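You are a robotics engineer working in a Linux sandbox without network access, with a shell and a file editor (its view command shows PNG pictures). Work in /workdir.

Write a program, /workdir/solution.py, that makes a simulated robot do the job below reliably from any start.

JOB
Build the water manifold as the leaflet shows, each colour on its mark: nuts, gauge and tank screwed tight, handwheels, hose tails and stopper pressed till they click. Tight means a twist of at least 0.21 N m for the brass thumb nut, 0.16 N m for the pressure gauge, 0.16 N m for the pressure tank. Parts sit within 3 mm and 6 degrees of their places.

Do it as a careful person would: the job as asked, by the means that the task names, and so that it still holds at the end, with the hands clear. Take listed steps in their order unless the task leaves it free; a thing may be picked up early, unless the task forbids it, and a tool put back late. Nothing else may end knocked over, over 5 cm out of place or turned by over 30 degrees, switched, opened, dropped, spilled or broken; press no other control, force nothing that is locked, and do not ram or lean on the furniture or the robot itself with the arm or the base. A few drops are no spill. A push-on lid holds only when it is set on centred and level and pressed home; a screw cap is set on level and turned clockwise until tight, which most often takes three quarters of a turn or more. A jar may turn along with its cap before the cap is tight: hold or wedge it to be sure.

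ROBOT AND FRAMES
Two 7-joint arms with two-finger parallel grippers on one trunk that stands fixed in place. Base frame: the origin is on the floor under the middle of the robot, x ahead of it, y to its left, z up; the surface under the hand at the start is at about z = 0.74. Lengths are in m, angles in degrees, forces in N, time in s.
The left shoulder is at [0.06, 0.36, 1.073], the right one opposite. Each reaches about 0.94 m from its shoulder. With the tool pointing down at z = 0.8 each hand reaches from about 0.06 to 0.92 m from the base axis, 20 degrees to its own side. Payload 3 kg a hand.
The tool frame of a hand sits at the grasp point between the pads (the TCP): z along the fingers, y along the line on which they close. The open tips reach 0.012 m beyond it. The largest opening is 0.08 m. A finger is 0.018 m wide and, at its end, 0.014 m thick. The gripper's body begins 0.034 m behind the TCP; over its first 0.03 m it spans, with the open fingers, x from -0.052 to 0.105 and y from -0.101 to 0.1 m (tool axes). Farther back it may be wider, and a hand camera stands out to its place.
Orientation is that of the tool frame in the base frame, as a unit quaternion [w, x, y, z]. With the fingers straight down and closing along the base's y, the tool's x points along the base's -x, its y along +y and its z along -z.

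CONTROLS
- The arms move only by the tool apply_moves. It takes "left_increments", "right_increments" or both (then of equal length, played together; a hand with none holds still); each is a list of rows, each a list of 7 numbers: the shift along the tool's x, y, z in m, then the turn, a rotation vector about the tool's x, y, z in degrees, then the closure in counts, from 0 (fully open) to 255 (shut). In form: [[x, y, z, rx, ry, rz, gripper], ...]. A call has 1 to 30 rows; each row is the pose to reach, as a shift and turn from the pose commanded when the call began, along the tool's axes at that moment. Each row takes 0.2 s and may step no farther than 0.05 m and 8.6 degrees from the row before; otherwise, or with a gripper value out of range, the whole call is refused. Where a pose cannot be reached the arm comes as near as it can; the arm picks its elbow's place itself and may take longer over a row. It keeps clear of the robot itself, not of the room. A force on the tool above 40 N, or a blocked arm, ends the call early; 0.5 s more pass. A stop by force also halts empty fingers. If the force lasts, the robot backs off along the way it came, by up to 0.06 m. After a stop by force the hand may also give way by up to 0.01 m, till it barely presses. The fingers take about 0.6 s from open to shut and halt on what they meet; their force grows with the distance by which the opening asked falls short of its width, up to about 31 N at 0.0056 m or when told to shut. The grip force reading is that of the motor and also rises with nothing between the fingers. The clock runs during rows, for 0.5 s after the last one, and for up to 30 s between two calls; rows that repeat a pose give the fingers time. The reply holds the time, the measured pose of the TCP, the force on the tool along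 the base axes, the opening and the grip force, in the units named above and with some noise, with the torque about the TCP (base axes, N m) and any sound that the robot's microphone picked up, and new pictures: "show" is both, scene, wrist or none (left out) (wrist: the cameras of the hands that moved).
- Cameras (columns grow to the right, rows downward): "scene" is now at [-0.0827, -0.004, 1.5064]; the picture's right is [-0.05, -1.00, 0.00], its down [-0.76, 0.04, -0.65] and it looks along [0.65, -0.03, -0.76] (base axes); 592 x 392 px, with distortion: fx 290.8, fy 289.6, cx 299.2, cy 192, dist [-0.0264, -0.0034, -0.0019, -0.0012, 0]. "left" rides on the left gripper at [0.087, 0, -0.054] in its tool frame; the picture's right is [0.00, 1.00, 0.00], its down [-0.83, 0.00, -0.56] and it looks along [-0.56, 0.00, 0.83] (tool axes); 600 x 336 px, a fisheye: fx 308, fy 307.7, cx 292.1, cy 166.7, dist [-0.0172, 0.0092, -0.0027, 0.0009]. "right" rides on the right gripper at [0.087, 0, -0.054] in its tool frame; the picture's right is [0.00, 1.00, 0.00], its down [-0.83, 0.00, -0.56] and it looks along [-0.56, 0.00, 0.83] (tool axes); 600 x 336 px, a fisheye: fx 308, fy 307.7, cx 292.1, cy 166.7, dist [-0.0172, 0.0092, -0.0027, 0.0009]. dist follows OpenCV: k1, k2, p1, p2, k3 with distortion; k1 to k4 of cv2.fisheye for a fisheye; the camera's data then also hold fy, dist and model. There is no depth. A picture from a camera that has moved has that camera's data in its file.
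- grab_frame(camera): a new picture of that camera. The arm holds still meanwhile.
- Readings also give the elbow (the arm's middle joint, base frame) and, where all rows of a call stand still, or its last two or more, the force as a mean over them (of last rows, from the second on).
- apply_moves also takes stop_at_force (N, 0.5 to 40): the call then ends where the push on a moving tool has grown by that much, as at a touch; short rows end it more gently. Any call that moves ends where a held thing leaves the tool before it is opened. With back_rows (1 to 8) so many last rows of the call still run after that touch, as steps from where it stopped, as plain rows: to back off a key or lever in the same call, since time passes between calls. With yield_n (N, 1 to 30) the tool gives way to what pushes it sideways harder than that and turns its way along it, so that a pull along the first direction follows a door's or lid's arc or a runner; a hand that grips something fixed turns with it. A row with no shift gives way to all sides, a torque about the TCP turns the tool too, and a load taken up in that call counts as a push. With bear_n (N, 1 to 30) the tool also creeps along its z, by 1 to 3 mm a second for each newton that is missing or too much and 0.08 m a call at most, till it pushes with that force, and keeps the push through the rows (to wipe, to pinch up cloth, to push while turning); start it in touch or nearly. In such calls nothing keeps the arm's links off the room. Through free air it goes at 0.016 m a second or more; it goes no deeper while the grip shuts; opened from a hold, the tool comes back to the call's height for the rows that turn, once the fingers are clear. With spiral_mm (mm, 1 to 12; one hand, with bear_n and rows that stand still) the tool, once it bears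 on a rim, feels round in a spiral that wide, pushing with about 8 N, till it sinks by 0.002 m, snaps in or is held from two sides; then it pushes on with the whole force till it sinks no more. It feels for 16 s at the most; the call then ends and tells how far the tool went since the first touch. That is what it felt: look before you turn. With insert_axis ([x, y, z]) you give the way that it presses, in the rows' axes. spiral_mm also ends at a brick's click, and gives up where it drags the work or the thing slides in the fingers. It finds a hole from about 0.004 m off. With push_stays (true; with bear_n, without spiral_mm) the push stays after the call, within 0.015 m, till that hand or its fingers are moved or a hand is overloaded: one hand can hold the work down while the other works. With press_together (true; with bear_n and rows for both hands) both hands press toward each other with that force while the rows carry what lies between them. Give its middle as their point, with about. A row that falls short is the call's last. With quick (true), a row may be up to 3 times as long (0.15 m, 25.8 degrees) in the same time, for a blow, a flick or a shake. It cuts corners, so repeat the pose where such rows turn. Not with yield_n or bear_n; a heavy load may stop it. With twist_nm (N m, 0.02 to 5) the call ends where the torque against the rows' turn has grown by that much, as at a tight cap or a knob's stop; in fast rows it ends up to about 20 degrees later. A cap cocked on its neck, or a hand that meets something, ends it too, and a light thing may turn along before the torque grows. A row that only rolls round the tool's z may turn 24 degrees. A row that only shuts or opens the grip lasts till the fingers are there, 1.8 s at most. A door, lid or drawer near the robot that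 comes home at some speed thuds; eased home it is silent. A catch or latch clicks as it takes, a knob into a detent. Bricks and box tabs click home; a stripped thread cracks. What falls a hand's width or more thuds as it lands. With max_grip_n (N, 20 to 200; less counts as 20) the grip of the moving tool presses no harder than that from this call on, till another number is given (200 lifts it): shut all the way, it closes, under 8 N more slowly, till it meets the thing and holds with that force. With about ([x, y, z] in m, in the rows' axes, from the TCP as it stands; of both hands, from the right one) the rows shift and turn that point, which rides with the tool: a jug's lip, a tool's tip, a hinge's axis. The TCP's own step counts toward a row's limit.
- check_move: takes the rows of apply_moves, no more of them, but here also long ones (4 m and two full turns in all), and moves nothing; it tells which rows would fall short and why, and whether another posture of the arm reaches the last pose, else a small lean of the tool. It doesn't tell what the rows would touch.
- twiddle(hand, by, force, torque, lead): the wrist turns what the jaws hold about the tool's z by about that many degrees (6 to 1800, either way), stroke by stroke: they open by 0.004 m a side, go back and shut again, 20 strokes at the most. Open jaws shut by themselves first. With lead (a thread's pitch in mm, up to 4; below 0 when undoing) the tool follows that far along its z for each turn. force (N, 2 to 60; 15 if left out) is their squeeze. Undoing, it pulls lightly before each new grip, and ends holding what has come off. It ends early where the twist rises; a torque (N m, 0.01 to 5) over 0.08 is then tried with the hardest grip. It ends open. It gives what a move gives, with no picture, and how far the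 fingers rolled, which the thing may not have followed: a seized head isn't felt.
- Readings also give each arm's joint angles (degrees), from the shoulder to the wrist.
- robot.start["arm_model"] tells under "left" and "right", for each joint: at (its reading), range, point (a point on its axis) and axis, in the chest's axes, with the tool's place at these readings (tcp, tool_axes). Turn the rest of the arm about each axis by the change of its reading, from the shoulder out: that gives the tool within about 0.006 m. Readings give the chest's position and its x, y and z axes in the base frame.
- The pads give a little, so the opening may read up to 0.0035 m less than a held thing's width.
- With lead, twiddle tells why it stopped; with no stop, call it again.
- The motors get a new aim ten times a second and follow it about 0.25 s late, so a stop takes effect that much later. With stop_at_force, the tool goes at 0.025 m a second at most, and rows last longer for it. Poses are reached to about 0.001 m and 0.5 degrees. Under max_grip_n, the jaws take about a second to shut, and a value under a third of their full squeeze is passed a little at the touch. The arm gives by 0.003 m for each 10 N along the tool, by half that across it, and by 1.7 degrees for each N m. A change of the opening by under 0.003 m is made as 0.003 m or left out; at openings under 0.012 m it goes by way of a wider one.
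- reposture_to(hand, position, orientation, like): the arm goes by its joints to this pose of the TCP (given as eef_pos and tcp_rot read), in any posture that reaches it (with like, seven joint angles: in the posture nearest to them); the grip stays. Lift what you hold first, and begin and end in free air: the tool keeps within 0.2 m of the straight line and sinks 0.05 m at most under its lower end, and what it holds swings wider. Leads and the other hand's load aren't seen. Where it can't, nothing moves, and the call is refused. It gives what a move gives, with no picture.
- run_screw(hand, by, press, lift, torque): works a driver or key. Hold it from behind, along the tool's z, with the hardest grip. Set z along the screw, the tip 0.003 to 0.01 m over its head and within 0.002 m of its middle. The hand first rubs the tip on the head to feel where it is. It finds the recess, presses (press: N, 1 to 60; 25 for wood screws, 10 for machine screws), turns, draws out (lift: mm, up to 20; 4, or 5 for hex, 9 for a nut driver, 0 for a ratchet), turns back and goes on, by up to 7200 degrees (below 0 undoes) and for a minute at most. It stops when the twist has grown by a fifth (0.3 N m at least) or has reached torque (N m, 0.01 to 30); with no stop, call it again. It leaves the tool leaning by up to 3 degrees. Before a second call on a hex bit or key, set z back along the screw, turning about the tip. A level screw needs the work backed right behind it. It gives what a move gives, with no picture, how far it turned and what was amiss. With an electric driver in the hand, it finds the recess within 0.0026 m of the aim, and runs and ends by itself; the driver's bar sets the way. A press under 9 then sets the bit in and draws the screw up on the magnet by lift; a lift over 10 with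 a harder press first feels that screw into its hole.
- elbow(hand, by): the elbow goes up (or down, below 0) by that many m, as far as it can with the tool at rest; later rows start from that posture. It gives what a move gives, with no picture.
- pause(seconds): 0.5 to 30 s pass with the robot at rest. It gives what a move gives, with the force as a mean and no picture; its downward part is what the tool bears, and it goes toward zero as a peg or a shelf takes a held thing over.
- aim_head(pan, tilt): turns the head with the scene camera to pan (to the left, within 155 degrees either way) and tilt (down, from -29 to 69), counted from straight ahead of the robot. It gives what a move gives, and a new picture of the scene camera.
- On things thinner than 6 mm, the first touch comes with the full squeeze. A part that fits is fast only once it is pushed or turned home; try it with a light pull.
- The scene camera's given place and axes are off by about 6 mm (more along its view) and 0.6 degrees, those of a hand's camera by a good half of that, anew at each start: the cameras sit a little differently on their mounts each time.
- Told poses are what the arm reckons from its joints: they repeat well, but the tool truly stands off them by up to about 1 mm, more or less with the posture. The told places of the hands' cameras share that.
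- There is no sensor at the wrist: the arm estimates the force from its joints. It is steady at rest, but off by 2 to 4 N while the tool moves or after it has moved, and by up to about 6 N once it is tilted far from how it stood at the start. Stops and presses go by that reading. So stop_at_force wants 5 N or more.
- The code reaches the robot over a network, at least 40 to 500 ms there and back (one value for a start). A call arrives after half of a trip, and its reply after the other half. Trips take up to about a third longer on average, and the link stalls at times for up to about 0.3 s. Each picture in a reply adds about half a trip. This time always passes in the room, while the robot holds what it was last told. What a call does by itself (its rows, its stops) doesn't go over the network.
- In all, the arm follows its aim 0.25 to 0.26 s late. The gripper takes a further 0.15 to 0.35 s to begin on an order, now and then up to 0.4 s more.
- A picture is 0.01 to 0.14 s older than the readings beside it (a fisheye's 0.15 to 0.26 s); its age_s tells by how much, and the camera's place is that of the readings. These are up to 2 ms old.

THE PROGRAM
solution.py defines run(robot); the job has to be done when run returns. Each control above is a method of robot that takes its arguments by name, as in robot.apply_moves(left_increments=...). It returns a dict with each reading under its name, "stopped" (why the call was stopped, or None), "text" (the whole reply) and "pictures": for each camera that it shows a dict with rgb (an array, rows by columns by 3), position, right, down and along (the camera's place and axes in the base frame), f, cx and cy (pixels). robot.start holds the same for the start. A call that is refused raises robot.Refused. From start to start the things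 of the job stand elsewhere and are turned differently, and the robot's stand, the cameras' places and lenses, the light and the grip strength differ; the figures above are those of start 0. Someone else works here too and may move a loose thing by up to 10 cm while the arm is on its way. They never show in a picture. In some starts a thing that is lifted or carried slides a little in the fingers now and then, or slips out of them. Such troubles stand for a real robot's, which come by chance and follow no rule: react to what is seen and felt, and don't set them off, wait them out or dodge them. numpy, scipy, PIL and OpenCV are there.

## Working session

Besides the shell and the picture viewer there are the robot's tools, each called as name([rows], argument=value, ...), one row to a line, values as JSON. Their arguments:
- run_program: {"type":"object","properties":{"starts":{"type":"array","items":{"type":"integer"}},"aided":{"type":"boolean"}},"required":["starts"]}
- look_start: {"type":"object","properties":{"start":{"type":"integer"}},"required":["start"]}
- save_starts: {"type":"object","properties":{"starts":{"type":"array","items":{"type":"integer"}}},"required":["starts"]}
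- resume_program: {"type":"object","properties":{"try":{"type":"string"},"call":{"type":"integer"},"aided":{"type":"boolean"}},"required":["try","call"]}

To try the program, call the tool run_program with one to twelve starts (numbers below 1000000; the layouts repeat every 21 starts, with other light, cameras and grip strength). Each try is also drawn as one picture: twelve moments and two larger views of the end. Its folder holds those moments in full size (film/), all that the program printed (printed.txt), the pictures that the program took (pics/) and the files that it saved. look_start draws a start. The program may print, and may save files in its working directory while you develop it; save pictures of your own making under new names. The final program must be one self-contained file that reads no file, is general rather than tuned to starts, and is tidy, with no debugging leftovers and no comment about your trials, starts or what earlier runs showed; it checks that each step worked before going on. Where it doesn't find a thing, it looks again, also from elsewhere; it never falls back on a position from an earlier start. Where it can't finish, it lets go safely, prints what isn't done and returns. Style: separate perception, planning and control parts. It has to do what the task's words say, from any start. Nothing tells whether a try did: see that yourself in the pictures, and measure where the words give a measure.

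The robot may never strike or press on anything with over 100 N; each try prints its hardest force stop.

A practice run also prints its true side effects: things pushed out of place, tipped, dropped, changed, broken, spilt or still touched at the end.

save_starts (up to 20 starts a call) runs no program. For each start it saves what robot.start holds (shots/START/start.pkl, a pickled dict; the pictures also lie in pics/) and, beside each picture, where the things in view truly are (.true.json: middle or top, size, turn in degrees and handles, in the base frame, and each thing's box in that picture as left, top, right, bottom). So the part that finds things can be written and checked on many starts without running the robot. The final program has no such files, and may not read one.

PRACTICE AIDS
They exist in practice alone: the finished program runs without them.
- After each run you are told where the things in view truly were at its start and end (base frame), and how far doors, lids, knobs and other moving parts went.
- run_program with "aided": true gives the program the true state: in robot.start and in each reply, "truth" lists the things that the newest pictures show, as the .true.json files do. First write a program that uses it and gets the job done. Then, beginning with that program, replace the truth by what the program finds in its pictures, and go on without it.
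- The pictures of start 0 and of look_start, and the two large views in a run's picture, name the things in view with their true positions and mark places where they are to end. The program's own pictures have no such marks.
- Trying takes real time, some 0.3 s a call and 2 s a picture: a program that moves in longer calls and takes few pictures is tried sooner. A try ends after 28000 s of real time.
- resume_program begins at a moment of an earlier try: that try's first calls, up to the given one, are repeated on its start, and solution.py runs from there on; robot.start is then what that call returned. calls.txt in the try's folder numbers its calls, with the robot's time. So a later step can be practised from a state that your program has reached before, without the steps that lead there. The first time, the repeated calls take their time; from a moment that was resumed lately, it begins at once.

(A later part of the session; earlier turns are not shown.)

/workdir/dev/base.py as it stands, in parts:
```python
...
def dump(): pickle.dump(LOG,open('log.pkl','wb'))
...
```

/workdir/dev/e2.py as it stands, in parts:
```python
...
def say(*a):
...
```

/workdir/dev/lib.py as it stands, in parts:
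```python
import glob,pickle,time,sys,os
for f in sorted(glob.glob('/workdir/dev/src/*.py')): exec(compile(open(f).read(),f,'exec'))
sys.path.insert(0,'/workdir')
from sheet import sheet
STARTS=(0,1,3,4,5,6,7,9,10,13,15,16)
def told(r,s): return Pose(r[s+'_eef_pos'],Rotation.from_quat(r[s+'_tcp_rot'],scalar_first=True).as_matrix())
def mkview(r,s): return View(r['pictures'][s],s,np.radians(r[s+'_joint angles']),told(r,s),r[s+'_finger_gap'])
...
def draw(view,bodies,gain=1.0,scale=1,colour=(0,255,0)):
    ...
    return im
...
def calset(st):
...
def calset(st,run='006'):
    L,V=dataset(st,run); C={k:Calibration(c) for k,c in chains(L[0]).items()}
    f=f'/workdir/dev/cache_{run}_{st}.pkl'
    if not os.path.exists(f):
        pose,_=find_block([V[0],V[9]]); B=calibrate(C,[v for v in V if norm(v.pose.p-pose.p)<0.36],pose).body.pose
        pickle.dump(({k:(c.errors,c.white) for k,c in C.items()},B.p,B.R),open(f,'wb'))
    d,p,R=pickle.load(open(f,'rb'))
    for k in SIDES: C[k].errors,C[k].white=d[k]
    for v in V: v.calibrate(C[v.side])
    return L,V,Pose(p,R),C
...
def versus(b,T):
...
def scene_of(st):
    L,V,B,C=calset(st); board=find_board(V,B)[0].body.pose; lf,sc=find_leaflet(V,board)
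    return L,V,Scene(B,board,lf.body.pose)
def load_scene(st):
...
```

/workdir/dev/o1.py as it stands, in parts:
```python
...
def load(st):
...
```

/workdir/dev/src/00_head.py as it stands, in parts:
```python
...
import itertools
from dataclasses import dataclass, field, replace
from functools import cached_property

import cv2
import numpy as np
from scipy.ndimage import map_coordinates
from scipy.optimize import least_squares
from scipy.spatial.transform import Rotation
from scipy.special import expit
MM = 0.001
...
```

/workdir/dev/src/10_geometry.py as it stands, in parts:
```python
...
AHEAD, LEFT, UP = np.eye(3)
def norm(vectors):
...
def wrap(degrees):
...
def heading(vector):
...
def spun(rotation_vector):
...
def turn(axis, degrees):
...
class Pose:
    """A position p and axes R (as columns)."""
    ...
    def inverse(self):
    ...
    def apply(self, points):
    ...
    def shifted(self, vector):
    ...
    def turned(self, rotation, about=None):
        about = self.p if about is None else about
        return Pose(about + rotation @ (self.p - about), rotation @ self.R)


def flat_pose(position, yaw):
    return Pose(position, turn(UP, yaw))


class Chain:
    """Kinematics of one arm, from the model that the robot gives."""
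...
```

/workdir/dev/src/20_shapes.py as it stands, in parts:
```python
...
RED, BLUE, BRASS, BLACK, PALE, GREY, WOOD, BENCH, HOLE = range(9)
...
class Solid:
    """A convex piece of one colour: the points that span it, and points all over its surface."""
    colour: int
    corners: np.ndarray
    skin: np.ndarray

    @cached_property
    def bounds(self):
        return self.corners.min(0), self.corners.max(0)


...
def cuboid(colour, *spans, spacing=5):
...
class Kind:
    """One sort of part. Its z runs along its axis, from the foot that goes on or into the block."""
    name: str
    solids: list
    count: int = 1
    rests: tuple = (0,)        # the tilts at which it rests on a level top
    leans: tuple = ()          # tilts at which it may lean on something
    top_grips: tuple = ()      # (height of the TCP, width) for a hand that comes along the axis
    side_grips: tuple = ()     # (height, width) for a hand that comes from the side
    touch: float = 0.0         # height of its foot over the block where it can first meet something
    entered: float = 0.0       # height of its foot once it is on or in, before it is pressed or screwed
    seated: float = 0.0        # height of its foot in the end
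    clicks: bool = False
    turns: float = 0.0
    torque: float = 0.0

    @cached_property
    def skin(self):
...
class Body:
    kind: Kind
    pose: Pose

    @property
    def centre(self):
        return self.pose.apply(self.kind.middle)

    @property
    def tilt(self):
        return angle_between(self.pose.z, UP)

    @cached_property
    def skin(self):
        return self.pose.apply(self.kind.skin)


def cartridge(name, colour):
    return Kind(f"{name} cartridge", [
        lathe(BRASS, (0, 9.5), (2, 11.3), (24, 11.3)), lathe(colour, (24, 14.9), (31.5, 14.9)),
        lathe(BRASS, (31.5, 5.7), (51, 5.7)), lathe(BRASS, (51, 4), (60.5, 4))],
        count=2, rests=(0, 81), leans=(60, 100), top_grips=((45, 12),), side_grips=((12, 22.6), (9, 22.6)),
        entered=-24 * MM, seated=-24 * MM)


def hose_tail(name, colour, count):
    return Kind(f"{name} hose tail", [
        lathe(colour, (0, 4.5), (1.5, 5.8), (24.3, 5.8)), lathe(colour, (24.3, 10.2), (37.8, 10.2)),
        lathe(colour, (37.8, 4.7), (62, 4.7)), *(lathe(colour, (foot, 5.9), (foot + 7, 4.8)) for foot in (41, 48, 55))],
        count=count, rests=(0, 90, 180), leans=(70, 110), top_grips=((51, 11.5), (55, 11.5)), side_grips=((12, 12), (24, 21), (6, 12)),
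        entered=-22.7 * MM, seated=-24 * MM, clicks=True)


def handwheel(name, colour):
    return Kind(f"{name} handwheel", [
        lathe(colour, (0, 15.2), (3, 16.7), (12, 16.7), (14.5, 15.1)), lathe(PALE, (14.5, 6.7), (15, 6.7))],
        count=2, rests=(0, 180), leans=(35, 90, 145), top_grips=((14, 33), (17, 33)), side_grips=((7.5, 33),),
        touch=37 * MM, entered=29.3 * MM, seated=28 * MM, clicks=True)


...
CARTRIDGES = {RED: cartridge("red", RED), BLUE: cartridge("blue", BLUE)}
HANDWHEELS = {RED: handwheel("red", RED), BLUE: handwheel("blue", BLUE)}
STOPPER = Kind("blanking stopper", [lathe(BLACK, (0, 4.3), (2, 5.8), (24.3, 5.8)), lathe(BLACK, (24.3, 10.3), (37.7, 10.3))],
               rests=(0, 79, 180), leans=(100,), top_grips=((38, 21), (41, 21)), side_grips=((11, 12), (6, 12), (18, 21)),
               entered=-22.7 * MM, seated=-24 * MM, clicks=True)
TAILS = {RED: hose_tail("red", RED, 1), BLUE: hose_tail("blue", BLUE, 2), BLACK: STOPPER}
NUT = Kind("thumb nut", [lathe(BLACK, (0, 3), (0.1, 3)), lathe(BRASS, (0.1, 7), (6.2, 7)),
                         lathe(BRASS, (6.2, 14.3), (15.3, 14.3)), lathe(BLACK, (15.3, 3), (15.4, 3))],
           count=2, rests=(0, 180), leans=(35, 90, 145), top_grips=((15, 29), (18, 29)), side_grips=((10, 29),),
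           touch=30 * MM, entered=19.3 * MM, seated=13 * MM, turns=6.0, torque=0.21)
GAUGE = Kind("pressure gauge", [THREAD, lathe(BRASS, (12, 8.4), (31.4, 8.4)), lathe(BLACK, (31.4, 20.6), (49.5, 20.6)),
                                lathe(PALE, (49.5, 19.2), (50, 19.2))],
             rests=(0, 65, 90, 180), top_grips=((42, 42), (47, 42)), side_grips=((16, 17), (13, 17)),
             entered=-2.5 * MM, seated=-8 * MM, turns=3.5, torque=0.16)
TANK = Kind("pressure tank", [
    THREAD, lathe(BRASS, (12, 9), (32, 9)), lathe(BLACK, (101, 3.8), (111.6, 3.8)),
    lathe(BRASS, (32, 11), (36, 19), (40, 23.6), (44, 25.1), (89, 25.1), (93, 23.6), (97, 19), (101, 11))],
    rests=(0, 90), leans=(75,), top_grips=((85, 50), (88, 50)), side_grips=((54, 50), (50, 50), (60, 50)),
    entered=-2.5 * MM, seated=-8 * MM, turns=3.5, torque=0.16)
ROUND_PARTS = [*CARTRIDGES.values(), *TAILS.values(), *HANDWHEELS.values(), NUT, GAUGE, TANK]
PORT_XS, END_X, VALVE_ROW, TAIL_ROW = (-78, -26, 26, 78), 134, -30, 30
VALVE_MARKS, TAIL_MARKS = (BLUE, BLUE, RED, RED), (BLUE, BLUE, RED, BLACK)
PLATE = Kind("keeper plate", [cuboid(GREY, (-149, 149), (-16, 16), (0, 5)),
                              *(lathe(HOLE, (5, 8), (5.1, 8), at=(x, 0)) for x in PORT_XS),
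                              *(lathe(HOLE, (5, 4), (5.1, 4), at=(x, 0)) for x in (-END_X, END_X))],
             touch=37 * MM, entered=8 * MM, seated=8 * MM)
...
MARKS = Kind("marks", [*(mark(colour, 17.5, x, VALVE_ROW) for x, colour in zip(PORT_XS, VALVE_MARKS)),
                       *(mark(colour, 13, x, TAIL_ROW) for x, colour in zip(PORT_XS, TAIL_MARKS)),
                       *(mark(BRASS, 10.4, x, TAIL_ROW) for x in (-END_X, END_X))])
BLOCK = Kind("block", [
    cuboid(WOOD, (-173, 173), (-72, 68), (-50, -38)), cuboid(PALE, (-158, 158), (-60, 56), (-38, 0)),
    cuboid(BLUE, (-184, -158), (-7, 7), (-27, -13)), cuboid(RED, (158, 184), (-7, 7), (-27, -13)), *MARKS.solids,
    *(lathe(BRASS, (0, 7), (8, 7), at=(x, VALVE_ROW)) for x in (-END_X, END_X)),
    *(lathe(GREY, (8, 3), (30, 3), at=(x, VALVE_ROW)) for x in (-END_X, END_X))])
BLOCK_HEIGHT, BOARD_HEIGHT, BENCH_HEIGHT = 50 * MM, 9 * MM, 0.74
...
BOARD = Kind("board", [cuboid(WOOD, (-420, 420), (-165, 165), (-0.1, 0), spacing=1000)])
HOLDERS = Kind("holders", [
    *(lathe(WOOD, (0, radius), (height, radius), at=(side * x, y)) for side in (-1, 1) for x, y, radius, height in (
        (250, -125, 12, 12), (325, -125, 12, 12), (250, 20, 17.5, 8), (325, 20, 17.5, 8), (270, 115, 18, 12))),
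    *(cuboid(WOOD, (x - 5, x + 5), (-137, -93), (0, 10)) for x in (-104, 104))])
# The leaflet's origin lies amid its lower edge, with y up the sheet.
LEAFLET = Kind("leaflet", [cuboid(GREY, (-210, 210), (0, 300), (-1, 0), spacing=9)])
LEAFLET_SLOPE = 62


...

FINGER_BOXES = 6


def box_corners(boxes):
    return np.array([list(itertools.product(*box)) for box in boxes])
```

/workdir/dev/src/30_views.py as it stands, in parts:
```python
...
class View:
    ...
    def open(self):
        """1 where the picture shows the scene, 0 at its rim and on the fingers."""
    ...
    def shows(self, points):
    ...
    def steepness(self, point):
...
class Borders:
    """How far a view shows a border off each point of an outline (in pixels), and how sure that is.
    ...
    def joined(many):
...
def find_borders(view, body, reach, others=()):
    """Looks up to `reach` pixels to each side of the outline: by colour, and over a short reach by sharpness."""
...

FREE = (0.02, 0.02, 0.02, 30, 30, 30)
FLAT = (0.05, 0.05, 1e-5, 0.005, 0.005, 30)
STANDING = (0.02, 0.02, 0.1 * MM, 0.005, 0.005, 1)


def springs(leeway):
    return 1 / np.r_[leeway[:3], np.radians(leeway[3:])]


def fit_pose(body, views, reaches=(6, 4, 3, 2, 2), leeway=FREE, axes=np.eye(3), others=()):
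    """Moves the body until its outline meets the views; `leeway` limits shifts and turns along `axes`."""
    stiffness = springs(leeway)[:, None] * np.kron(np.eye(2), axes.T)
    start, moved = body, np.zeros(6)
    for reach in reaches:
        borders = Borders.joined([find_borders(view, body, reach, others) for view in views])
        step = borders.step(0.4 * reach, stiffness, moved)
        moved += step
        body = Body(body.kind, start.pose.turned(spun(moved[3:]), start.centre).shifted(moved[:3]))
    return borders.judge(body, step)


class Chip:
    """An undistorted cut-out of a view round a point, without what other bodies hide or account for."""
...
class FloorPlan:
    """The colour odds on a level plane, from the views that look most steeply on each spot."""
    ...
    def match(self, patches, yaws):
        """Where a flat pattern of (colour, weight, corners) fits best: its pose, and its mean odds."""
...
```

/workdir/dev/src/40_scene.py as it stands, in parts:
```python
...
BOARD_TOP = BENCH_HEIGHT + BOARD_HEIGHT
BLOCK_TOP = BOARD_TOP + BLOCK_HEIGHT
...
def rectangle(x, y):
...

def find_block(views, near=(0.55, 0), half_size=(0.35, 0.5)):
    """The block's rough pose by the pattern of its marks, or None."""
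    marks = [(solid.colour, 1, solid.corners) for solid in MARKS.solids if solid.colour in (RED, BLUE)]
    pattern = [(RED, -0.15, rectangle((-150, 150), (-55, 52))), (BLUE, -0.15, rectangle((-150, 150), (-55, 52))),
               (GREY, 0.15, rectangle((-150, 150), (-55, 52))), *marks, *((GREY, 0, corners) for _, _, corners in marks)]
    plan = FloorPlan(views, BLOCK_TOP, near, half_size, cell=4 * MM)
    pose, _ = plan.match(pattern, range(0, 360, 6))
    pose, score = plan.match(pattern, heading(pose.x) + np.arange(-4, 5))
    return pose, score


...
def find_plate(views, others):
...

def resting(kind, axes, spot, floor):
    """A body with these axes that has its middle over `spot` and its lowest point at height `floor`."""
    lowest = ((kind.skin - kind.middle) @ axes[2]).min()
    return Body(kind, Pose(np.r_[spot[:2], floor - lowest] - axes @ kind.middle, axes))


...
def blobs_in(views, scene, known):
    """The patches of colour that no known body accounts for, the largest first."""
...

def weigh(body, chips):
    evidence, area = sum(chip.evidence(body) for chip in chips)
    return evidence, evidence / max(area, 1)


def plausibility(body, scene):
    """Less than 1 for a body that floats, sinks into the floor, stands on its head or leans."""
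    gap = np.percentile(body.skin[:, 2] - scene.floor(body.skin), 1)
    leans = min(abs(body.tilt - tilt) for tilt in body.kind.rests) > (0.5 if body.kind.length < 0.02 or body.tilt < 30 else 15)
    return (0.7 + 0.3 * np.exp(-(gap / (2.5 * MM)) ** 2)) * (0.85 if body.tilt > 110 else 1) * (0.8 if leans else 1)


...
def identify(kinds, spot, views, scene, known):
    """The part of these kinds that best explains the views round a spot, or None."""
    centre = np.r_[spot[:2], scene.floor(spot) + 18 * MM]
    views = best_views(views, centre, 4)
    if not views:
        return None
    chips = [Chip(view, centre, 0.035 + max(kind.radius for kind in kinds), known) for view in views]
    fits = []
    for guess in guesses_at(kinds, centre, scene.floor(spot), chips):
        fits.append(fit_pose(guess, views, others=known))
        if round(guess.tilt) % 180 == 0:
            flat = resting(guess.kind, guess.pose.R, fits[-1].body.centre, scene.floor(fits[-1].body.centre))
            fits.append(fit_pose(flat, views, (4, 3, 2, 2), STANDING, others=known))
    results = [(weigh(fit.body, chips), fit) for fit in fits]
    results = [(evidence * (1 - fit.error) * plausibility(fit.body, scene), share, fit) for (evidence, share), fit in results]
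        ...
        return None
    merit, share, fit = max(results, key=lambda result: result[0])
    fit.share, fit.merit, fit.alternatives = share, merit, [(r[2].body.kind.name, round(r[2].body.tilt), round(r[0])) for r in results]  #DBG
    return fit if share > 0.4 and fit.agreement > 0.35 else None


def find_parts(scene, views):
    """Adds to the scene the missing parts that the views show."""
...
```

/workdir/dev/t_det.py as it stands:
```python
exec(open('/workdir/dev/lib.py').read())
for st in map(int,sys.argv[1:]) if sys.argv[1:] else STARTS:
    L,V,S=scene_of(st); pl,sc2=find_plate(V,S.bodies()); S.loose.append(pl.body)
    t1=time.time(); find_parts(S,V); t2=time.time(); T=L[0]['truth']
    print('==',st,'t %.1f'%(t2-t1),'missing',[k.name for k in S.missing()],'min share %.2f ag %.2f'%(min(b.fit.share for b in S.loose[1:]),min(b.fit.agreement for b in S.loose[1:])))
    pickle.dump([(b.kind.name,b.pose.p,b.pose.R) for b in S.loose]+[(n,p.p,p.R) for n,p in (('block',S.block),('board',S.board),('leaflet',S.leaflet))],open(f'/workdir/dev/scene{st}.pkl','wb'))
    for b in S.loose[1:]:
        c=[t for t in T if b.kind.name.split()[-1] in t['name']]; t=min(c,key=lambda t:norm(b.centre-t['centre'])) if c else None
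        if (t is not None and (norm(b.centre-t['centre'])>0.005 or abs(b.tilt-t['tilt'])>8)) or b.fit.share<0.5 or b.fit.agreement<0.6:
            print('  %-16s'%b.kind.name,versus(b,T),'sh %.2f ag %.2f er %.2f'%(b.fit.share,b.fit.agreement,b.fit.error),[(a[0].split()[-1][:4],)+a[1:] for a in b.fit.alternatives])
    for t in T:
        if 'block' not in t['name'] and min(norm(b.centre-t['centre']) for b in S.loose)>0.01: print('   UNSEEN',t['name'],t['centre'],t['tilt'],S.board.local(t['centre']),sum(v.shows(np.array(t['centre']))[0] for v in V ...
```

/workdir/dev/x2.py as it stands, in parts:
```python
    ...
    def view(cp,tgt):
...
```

```bash
cd /workdir; cp -r dev/src dev/src_ctx2; python3 - <<'EOF'
import re
p='dev/src/00_head.py'; s=open(p).read()
s=s.replace("from dataclasses import dataclass, field, replace\nfrom functools import cached_property\n","from dataclasses import dataclass, replace\nfrom functools import cache, cached_property\n")
s=s.replace("from scipy.optimize import least_squares\n","from scipy.spatial.distance import cdist\n")
open(p,'w').write(s)

p='dev/src/10_geometry.py'; s=open(p).read()
s=s.replace('''        return Pose(about + rotation @ (self.p - about), rotation @ self.R)
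''','''        return Pose(about + rotation @ (self.p - about), rotation @ self.R)

    def backed(self, distance):
        return self.shifted(-distance * self.z)

    def is_near(self, other, distance, degrees):
        return norm(self.p - other.p) < distance and np.trace(self.R.T @ other.R) > 1 + 2 * np.cos(np.radians(degrees))
''')
open(p,'w').write(s)

p='dev/src/20_shapes.py'; s=open(p).read()
s=s.replace('''    top_grips: tuple = ()      # (height of the TCP, width) for a hand that comes along the axis
    side_grips: tuple = ()     # (height, width) for a hand that comes from the side
''','''    grips: tuple = ()          # (height of the TCP, width, angles between the hand and the axis)
    end_grip: tuple = ()       # (height of the TCP, width, distance off the axis) to take it by its ends
''')
s=s.replace('''    @cached_property
    def installed(self):''','''    @property
    def pitch(self):
        return (self.entered - self.seated) / self.turns

    @cached_property
    def installed(self):''')
s=s.replace('''    pose: Pose

    @property
    def centre''','''    pose: Pose
    views: tuple = ()          # the views that show it in this pose

    @property
    def centre''')
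s=s.replace('''def cartridge(name, colour):''','''ALONG, ACROSS, REVERSED = (0, 25, 45), (90, 70, 110, 130), (180, 155)


def cartridge(name, colour):''')
s=s.replace("top_grips=((45, 12),), side_grips=((12, 22.6), (9, 22.6)),","grips=((45, 11.4, ALONG), (12, 22.6, ACROSS)), end_grip=(30, 60.5, 0),")
s=s.replace("leans=(70, 110), top_grips=((51, 11.5), (55, 11.5)), side_grips=((12, 12), (24, 21), (6, 12)),","leans=(70, 110), end_grip=(31, 62, 0),\n        grips=((51, 11.5, ALONG), (12, 11.6, ACROSS + REVERSED), (25, 20.4, ACROSS)),")
s=s.replace("top_grips=((14, 33), (17, 33)), side_grips=((7.5, 33),),","grips=((13, 33.4, ALONG), (7, 33.4, (135,)), (1.5, 33.4, REVERSED)),")
s=s.replace("leans=(100,), top_grips=((38, 21), (41, 21)), side_grips=((11, 12), (6, 12), (18, 21)),","leans=(100,), end_grip=(19, 37.7, 0),\n               grips=((38, 20.6, ALONG), (11, 11.6, ACROSS + REVERSED)),")
s=s.replace("top_grips=((15, 29), (18, 29)), side_grips=((10, 29),),","grips=((15, 28.6, ALONG), (9, 28.6, (135,)), (2, 28.6, REVERSED)),")
s=s.replace("top_grips=((42, 42), (47, 42)), side_grips=((16, 17), (13, 17)),","end_grip=(25, 50, 0),\n             grips=((47, 41.2, ALONG), (19, 16.8, ACROSS), (15, 16.8, ACROSS + REVERSED)),")
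s=s.replace("top_grips=((85, 50), (88, 50)), side_grips=((54, 50), (50, 50), (60, 50)),","grips=((85, 50.2, ALONG), (55, 50.2, ACROSS)), end_grip=(66.5, 69, 22),")
s=s.replace('''LEAFLET = Kind("leaflet", [cuboid(GREY, (-210, 210), (0, 300), (-1, 0), spacing=9)])
LEAFLET_SLOPE = 62
''','''LEAFLET = Kind("leaflet", [cuboid(GREY, (-210, 210), (0, 300), (-1, 0))])
LEAFLET_SLOPE = 62


@dataclass(eq=False)
class Slot:
    """The place of a part on the block."""
    kind: Kind
    x: float
    y: float

    def pose(self, block, height):
        return block @ Pose([self.x * MM, self.y * MM, height])

    def __str__(self):
        return f"{self.kind.name} at {self.x:+} mm along the block"


# The parts in the order that the leaflet gives.
SLOTS = [*(Slot(CARTRIDGES[colour], x, VALVE_ROW) for x, colour in zip(PORT_XS, VALVE_MARKS)),
         Slot(PLATE, 0, VALVE_ROW), Slot(NUT, -END_X, VALVE_ROW), Slot(NUT, END_X, VALVE_ROW),
         *(Slot(TAILS[colour], x, TAIL_ROW) for x, colour in zip(PORT_XS, TAIL_MARKS)),
         *(Slot(HANDWHEELS[colour], x, VALVE_ROW) for x, colour in zip(PORT_XS, VALVE_MARKS)),
         Slot(GAUGE, -END_X, TAIL_ROW), Slot(TANK, END_X, TAIL_ROW)]
''')
s=s.replace('''FINGER_BOXES = 6


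def box_corners(boxes):
    return np.array([list(itertools.product(*box)) for box in boxes])''','''FINGER_BOXES, FINGER_REACH, WIDEST_OPENING = 6, 12 * MM, 80 * MM


def box_corners(boxes):
    return boxes[:, [0, 1, 2], np.array(list(itertools.product((0, 1), repeat=3)))]''')
open(p,'w').write(s)

p='dev/src/30_views.py'; s=open(p).read()
s=s.replace('''    stiffness = springs(leeway)[:, None] * np.kron(np.eye(2), axes.T)
    start, moved = body, np.zeros(6)
    for reach in reaches:
        borders = Borders.joined([find_borders(view, body, reach, others) for view in views])
        step = borders.step(0.4 * reach, stiffness, moved)
        moved += step
        body = Body(body.kind, start.pose.turned(spun(moved[3:]), start.centre).shifted(moved[:3]))
''','''    stiffness = block_diag(springs(leeway)[:, None] * np.kron(np.eye(2), axes.T), 1 / SWELL)
    start, moved = body, np.zeros(6)
    for reach in reaches:
        borders = Borders.joined([find_borders(view, body, reach, others) for view in views])
        borders.slopes = np.column_stack([borders.slopes, np.ones(len(borders.slopes))])
        step = borders.step(0.4 * reach, stiffness, np.r_[moved, 0])
        moved += step[:6]
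        body = Body(body.kind, start.pose.turned(spun(moved[3:]), start.centre).shifted(moved[:3]), tuple(views))
''')
s=s.replace('''FREE = (0.02''','''SWELL = 0.4   # pixels by which glare and blur may widen a whole outline
FREE = (0.02''')
open(p,'w').write(s)
p='dev/src/00_head.py'; s=open(p).read()
s=s.replace("from scipy.ndimage import map_coordinates\n","from scipy.linalg import block_diag\n")
open(p,'w').write(s)

p='dev/src/40_scene.py'; s=open(p).read()
a=s.index('def find_block'); b=s.index('def resting(')
s=s[:a]+'''def find_block(views):
    """The block's rough pose by the pattern of its marks, or None."""
    top = rectangle((-150, 150), (-55, 52))
    marks = [solid for solid in MARKS.solids if solid.colour in (RED, BLUE)]
    pattern = [(RED, -0.15, top), (BLUE, -0.15, top), (GREY, 0.15, top),
               *((solid.colour, 1, solid.corners) for solid in marks), *((GREY, 0, solid.corners) for solid in marks)]
    plan = FloorPlan(views, BLOCK_TOP, (0.55, 0), (0.35, 0.5), cell=4 * MM)
    pose, _ = plan.match(pattern, range(0, 360, 6))
    pose, score = plan.match(pattern, heading(pose.x) + np.arange(-4, 5))
    say("block", round(score, 2))  #DBG
    return pose if score > 0.25 else None


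def find_board(views, block):
    """The board's pose by its rim, or None."""
    pattern = [(BENCH, 1, rectangle((-445, 445), (-185, 190))), (BENCH, -1, rectangle((-420, 420), (-165, 165))),
               (BENCH, 0, rectangle((-395, 395), (-145, 140)))]
    pose, score = FloorPlan(views, BOARD_TOP, block.p, (0.4, 0.65), cell=4 * MM).match(pattern, np.arange(-120, -60, 2))
    say("board", round(score, 2))  #DBG
    return fit_pose(Body(BOARD, pose), views, (8, 5, 3), FLAT, others=[Body(BLOCK, block)]).body.pose if score > 0.15 else None


def find_leaflet(views, board):
    """The leaflet's pose by its lower edge, or None."""
    pattern = [(GREY, -1, rectangle((-240, 240), (-20, 20))), (GREY, 1, rectangle((-210, 210), (0, 20)))]
    plan = FloorPlan(views, BENCH_HEIGHT + 4 * MM, board.apply([0, 0.27, 0]), (0.15, 0.45), cell=4 * MM)
    pose, score = plan.match(pattern, np.arange(-115, -65, 2))
    sheet = Body(LEAFLET, pose @ Pose(R=turn(AHEAD, LEAFLET_SLOPE)))
    say("leaflet", round(score, 2))  #DBG
    return fit_pose(sheet, views, (10, 6, 3), FLAT).body.pose if score > 0.3 else None


class Scene:
    """What is known of the workplace: the furniture, the loose parts and the slots that are filled."""

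    ZONE = ((-0.56, 0.56), (-0.23, 0.42))

    def __init__(self, block, board, leaflet):
        self.block, self.board, self.leaflet = block, board, leaflet
        self.loose, self.filled = [], []

    def installed(self, slot):
        return Body(slot.kind.installed, slot.pose(self.block, slot.kind.seated))

    def bodies(self, *without):
        """Everything that stands on the bench, without the given loose parts and slots."""
        back_sheet = self.leaflet.turned(turn(UP, 180), self.leaflet.apply(2 * LEAFLET.middle))
        return [Body(BLOCK, self.block), Body(HOLDERS, self.board), Body(LEAFLET, self.leaflet), Body(LEAFLET, back_sheet),
                *(self.installed(slot) for slot in self.filled if slot not in without),
                *(body for body in self.loose if body not in without)]

    def floor(self, points):
        """The height of bench, board or block under each point."""
        def over(pose, solid):
            local = pose.local(points)[..., :2]
            return ((local > solid.bounds[0][:2]) & (local < solid.bounds[1][:2])).all(-1)
        return np.select([over(self.block, BLOCK.solids[1]), over(self.board, BOARD.solids[0])], [BLOCK_TOP, BOARD_TOP], BENCH_HEIGHT)

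    def in_zone(self, point):
        return all(low < value < high for value, (low, high) in zip(self.board.local(point), self.ZONE))

    def missing(self):
        """The kinds of which not every piece is accounted for."""
        known = [thing.kind for thing in self.loose + self.filled]
        return [kind for kind in [PLATE, *ROUND_PARTS] if known.count(kind) < kind.count]


'''+s[b:]
a=s.index('def weigh('); b=s.index('def plausibility')
s=s[:a]+'''def weigh(body, chips):
    """The evidence for the body in square mm, and its share of what could show of the body."""
    evidence, area = sum(chip.evidence(body) for chip in chips)
    return evidence, evidence / (area + 25 * len(chips))


'''+s[b:]
a=s.index('def find_parts')
s=s[:a]+'''def find_plate(scene, views):
    """The keeper plate, where the views show it lying loose, or None."""
    pattern = [(GREY, -0.5, rectangle((-165, 165), (-28, 28))), (GREY, 1, rectangle((-149, 149), (-16, 16)))]
    plan = FloorPlan(views, BOARD_TOP + 13 * MM, scene.board.p, (0.4, 0.6), cell=4 * MM)
    pose, score = plan.match(pattern, range(0, 180, 3))
    fit = fit_pose(Body(PLATE, pose.shifted(-5 * MM * UP)), views, leeway=UNROLLED, axes=pose.R, others=scene.bodies())
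    say("plate", round(score, 2), round(fit.agreement, 2), fit.body.pose.p, fit.body.tilt)  #DBG
    return fit.body if score > 0.4 and fit.agreement > 0.4 else None


def find_parts(scene, views):
    """Adds to the scene the missing parts that the views show."""
    if PLATE in scene.missing() and (plate := find_plate(scene, views)):
        scene.loose.append(plate)
    failed = []
    for _ in range(3):
        before = len(scene.loose)
        for _, colour, spot in blobs_in(views, scene, scene.bodies()) if scene.missing() else ():
            kinds = [kind for kind in scene.missing() if colour in kind.colours]
            explained = any(norm(body.skin[:, :2] - spot[:2]).min() < 0.02 for body in scene.loose[before:])
            if kinds and not explained and not any(colour == c and norm(spot - p) < 0.012 for c, p in failed):
                if body := identify(kinds, spot, views, scene, scene.bodies()):
                    scene.loose.append(body)
                else:
                    failed.append((colour, spot))
        if len(scene.loose) == before:
            break


def share_in(view, body, others):
    """How well the view bears the body out, from -1 to 1; about 0 where it does not show the body's place."""
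    if view.pose.local(body.centre)[2] < 0.03 or not view.shows(body.skin[::20]).any():
        return 0.0
    return weigh(body, [Chip(view, body.centre, 1.3 * body.kind.radius, others)])[1]


def forget_moved(scene, views):
    """Takes the loose parts out of the scene that the views no longer show in their places; returns them."""
    moved = []
    for body in scene.loose:
        clear = [view for view in views if view.steepness(body.centre) < 55 and view.shows(body.skin[::20]).mean() > 0.6]
        if clear and max(share_in(view, body, scene.bodies(body)) for view in clear) < -0.1:
            moved.append(body)
    scene.loose = [body for body in scene.loose if body not in moved]
    return moved


def confirm(body, view, scene):
    """The loose part as a close view shows it, or None if it is not there."""
    others = scene.bodies(body)
    if body.kind is not PLATE:
        body = identify([body.kind], body.centre, [view, *body.views[:3]], scene, others)
    if body is None:
        return None
    fit = fit_pose(body, [view], (4, 3, 2, 2), TOUCH_UP, others=others)
    say("confirm", body.kind.name, "ag %.2f share %.2f" % (fit.agreement, share_in(view, fit.body, others)), "shift", (fit.body.centre - body.centre) / MM)  #DBG
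    return replace(fit.body, views=body.views) if fit.agreement > 0.35 and share_in(view, fit.body, others) > 0.3 else None


def see_load(load, view, scene, leeway=IN_HAND):
    """Where the view shows a held part to be in the hand, given where it was."""
    fit = fit_pose(Body(load.kind, view.tool @ load.pose), [view], (10, 6, 4, 2, 2), leeway, view.tool.R)
    say("load", load.kind.name, "ag %.2f n %d" % (fit.agreement, fit.support), "was", load.pose.p / MM, load.pose.z, "is", view.tool.local(fit.body.pose.p) / MM, fit.body.pose.z @ view.tool.R)  #DBG
    return replace(load, pose=view.tool.inverse() @ fit.body.pose) if fit.agreement > 0.3 else load


def follow_block(scene, views, held=()):
    """Brings the block's pose up to date; tells whether the views show its marks about where they were."""
    others = [*held, *(scene.installed(slot) for slot in scene.filled), *scene.loose]
    fit = fit_pose(Body(MARKS, scene.block), views, (8, 5, 3, 2, 2), NUDGED, others=others)
    say("block ag %.2f n %d" % (fit.agreement, fit.support), (fit.body.pose.p - scene.block.p) / MM, round(wrap(heading(fit.body.pose.x) - heading(scene.block.x)), 2))  #DBG
    if fit.agreement > 0.5:
        scene.block = fit.body.pose
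    return fit.agreement > 0.5


def height_in_slot(slot, views, scene):
    """How far above its seat the views show the slot's part to be, or None if it is not there."""
    seated, others = scene.installed(slot), scene.bodies(slot)
    fit = fit_pose(seated, views, (10, 6, 4, 2, 2), IN_SLOT, others=others)
    share = max(share_in(view, fit.body, others) for view in views)
    say("slot", str(slot), "ag %.2f n %d share %.2f" % (fit.agreement, fit.support, share), (fit.body.pose.p - seated.pose.p) / MM)  #DBG
    return fit.body.pose.p[2] - seated.pose.p[2] if share > 0.2 else None
'''
s=s.replace('''    merit, share, fit = max(results, key=lambda result: result[0])
    fit.share, fit.merit, fit.alternatives = share, merit, [(r[2].body.kind.name, round(r[2].body.tilt), round(r[0])) for r in results]  #DBG
    return fit if share > 0.4 and fit.agreement > 0.35 else None''','''    _, share, fit = max(results, key=lambda result: result[0])
    fit.body.note = (share, fit.agreement, fit.error, [(r[2].body.kind.name, round(r[2].body.tilt), round(heading(r[2].body.pose.z)), round(r[0])) for r in results])  #DBG
    return fit.body if share > 0.37 and fit.agreement > 0.35 else None''')
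open(p,'w').write(s)
p='dev/src/30_views.py'; s=open(p).read()
s=s.replace('''STANDING = (0.02, 0.02, 0.1 * MM, 0.005, 0.005, 1)
''','''STANDING = (0.02, 0.02, 0.1 * MM, 0.005, 0.005, 1)
UNROLLED = (0.02, 0.02, 0.02, 0.005, 30, 30)
TOUCH_UP = (2 * MM, 2 * MM, 0.1 * MM, 0.2, 0.2, 2)
NUDGED = (3 * MM, 3 * MM, 0.01 * MM, 0.005, 0.005, 0.3)
IN_HAND = (1.5 * MM, 0.3 * MM, 1.5 * MM, 0.5, 2, 0.5)
IN_SLOT = (0.2 * MM, 0.2 * MM, 5 * MM, 0.1, 0.1, 0.1)
''')
open(p,'w').write(s)
EOF
python3 - <<'EOF'
p='/workdir/dev/lib.py'; s=open(p).read()
s=s.replace("import glob,pickle,time,sys,os\n","import glob,pickle,time,sys,os\nVERBOSE=[False]\ndef say(*a):\n    if VERBOSE[0]: print(*a)\ndef keep(*a,**k): pass\n")
s=s.replace("pose,_=find_block([V[0],V[9]])","pose=find_block([V[0],V[9]])")
s=s.replace("board=find_board(V,B)[0].body.pose; lf,sc=find_leaflet(V,board)\n    return L,V,Scene(B,board,lf.body.pose)","board=find_board(V,B); lf=find_leaflet(V,board)\n    return L,V,Scene(B,board,lf)")
open(p,'w').write(s)
open('/workdir/dev/t_det.py','w').write('''exec(open('/workdir/dev/lib.py').read())
VERBOSE[0]=True
for st in map(int,sys.argv[1:]) if sys.argv[1:] else STARTS:
    L,V,S=scene_of(st)
    t1=time.time(); find_parts(S,V); t2=time.time(); T=L[0]['truth']
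    print('==',st,'t %.1f'%(t2-t1),'missing',[k.name for k in S.missing()],'min share %.2f ag %.2f'%(min(b.note[0] for b in S.loose[1:]),min(b.note[1] for b in S.loose[1:])))
    pickle.dump([(b.kind.name,b.pose.p,b.pose.R) for b in S.loose]+[(n,p.p,p.R) for n,p in (('block',S.block),('board',S.board),('leaflet',S.leaflet))],open(f'/workdir/dev/scene{st}.pkl','wb'))
    for b in S.loose[1:]:
        c=[t for t in T if b.kind.name.split()[-1] in t['name']]; t=min(c,key=lambda t:norm(b.centre-t['centre'])) if c else None
        if (t is not None and (norm(b.centre-t['centre'])>0.004 or abs(b.tilt-t['tilt'])>8)) or b.note[0]<0.5 or b.note[1]<0.55:
            print('  %-16s'%b.kind.name,versus(b,T),'sh %.2f ag %.2f er %.2f'%b.note[:3],[(a[0].split()[-1][:4],)+a[1:] for a in b.note[3]])
    for t in T:
        if 'block' not in t['name'] and min(norm(b.centre-t['centre']) for b in S.loose)>0.01: print('   UNSEEN',t['name'],t['centre'],t['tilt'],S.board.local(t['centre']),sum(v.shows(np.array(t['centre']))[0] for v in V))
''')
EOF
cd /workdir; export OMP_NUM_THREADS=1; (python3 dev/t_det.py 0 1 3 4 5 6 > /tmp/a.txt 2>&1 &  python3 dev/t_det.py 7 9 10 13 15 16 > /tmp/b.txt 2>&1; wait); cat /tmp/a.txt /tmp/b.txt | grep -v '^board\|^leaflet' | cut -c1-260
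```

```text
plate 0.83 0.83 [ 0.42 -0.01  0.76] 0.10773405278181324
== 0 t 21.5 missing [] min share 0.65 ag 0.53
  pressure gauge   c=[0.72 0.07 0.76] tilt 0 yaw -127 sh 0.93 ag 0.53 er 0.60 [('gaug', 1, -126, 1863), ('gaug', 0, -127, 2249)]
  blanking stopper d=[-3.7  0.9  1.3] tilt 81/79 yaw -111/-6 sh 0.87 ag 1.00 er 0.14 [('stop', 81, -111, 676), ('stop', 162, -115, 303), ('stop', 180, -145, 272), ('stop', 12, -147, 195), ('stop', 0, 130, 41)]
plate 0.83 0.73 [0.45 0.02 0.76] 0.07741734110901287
== 1 t 16.1 missing [] min share 0.57 ag 0.60
plate 0.84 0.88 [0.32 0.04 0.76] 0.11979402921403355
== 3 t 23.3 missing [] min share 0.72 ag 0.71
plate 0.76 0.92 [ 0.47 -0.11  0.76] 0.0017422332295913517
== 4 t 20.5 missing [] min share 0.53 ag 0.56
plate 0.73 0.87 [0.39 0.01 0.76] 0.05136879676154287
== 5 t 21.0 missing [] min share 0.65 ag 0.64
  blue hose tail   d=[ 0.2 -2.1 -5.2] tilt 97/98 yaw -133/129 sh 0.95 ag 0.91 er 0.31 [('tail', 97, -133, 320), ('tail', 82, 47, 301), ('tail', 174, 26, 132), ('tail', 180, -21, 146), ('tail', 19, -140, 141), ('tail', 0, 155, 172)]
plate 0.82 0.8 [ 0.47 -0.11  0.76] 0.06328838872250683
== 6 t 25.8 missing [] min share 0.50 ag 0.57
  blanking stopper d=[-1.1  0.9 -4.1] tilt 81/79 yaw 13/146 sh 0.70 ag 0.78 er 0.46 [('stop', 81, 13, 571)]
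  red cartridge    d=[-2.1  0.6  0.3] tilt 0/0 yaw 4/-164 sh 0.50 ag 0.65 er 0.55 [('cart', 1, -71, 321), ('cart', 0, 4, 326)]
plate 0.83 0.76 [ 0.48 -0.06  0.76] 0.09203908463260942
== 7 t 27.3 missing [] min share 0.63 ag 0.65
plate 0.79 0.72 [ 0.48 -0.18  0.76] 0.07742506053986964
== 9 t 25.3 missing [] min share 0.56 ag 0.58
plate 0.83 0.77 [ 0.42 -0.06  0.76] 0.022062329097724202
== 10 t 16.7 missing [] min share 0.63 ag 0.61
  blue cartridge   d=[-0.   3.8  2.6] tilt 83/81 yaw -88/-13 sh 0.85 ag 0.78 er 0.45 [('cart', 83, -88, 632)]
plate 0.85 0.74 [ 0.42 -0.16  0.76] 0.0429180636619659
== 13 t 17.3 missing [] min share 0.41 ag 0.44
  pressure gauge   c=[ 0.88 -0.04  0.77] tilt 94 yaw 100 sh 0.41 ag 0.44 er 0.61 [('gaug', 94, 100, 20), ('gaug', 63, 118, 5)]
plate 0.78 0.86 [ 0.38 -0.16  0.76] 0.026095037330101906
== 15 t 24.9 missing [] min share 0.60 ag 0.53
  thumb nut        d=[ 0.4 -1.7  4.3] tilt 174/0 yaw 125/142 sh 0.85 ag 0.53 er 0.66 [('nut', 176, -88, 313), ('nut', 93, -37, 159), ('nut', 50, 6, 315), ('nut', 174, 125, 336), ('nut', 180, -70, 320)]
plate 0.83 0.8 [ 0.31 -0.02  0.76] 0.14379193931706322
== 16 t 26.5 missing [] min share 0.60 ag 0.68
```

```bash
cd /workdir; cat > /tmp/t.py <<'EOF'
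exec(open('/workdir/dev/lib.py').read())
L,V,B,C=calset(13); S=load_scene(13)
g=[b for b in S.loose if b.kind is GAUGE][0]
sheet([draw(v,S.loose+[Body(LEAFLET,S.leaflet)],gain=200/v.white.mean()) for v in (V[6],V[7],V[8],V[5])],'/workdir/v/a.png',2)
print([v.side for v in V])
EOF
python3 /tmp/t.py
```

```text
['right', 'right', 'right', 'right', 'right', 'right', 'right', 'right', 'right', 'left', 'left', 'left', 'left', 'left', 'left', 'left', 'left', 'left']
```

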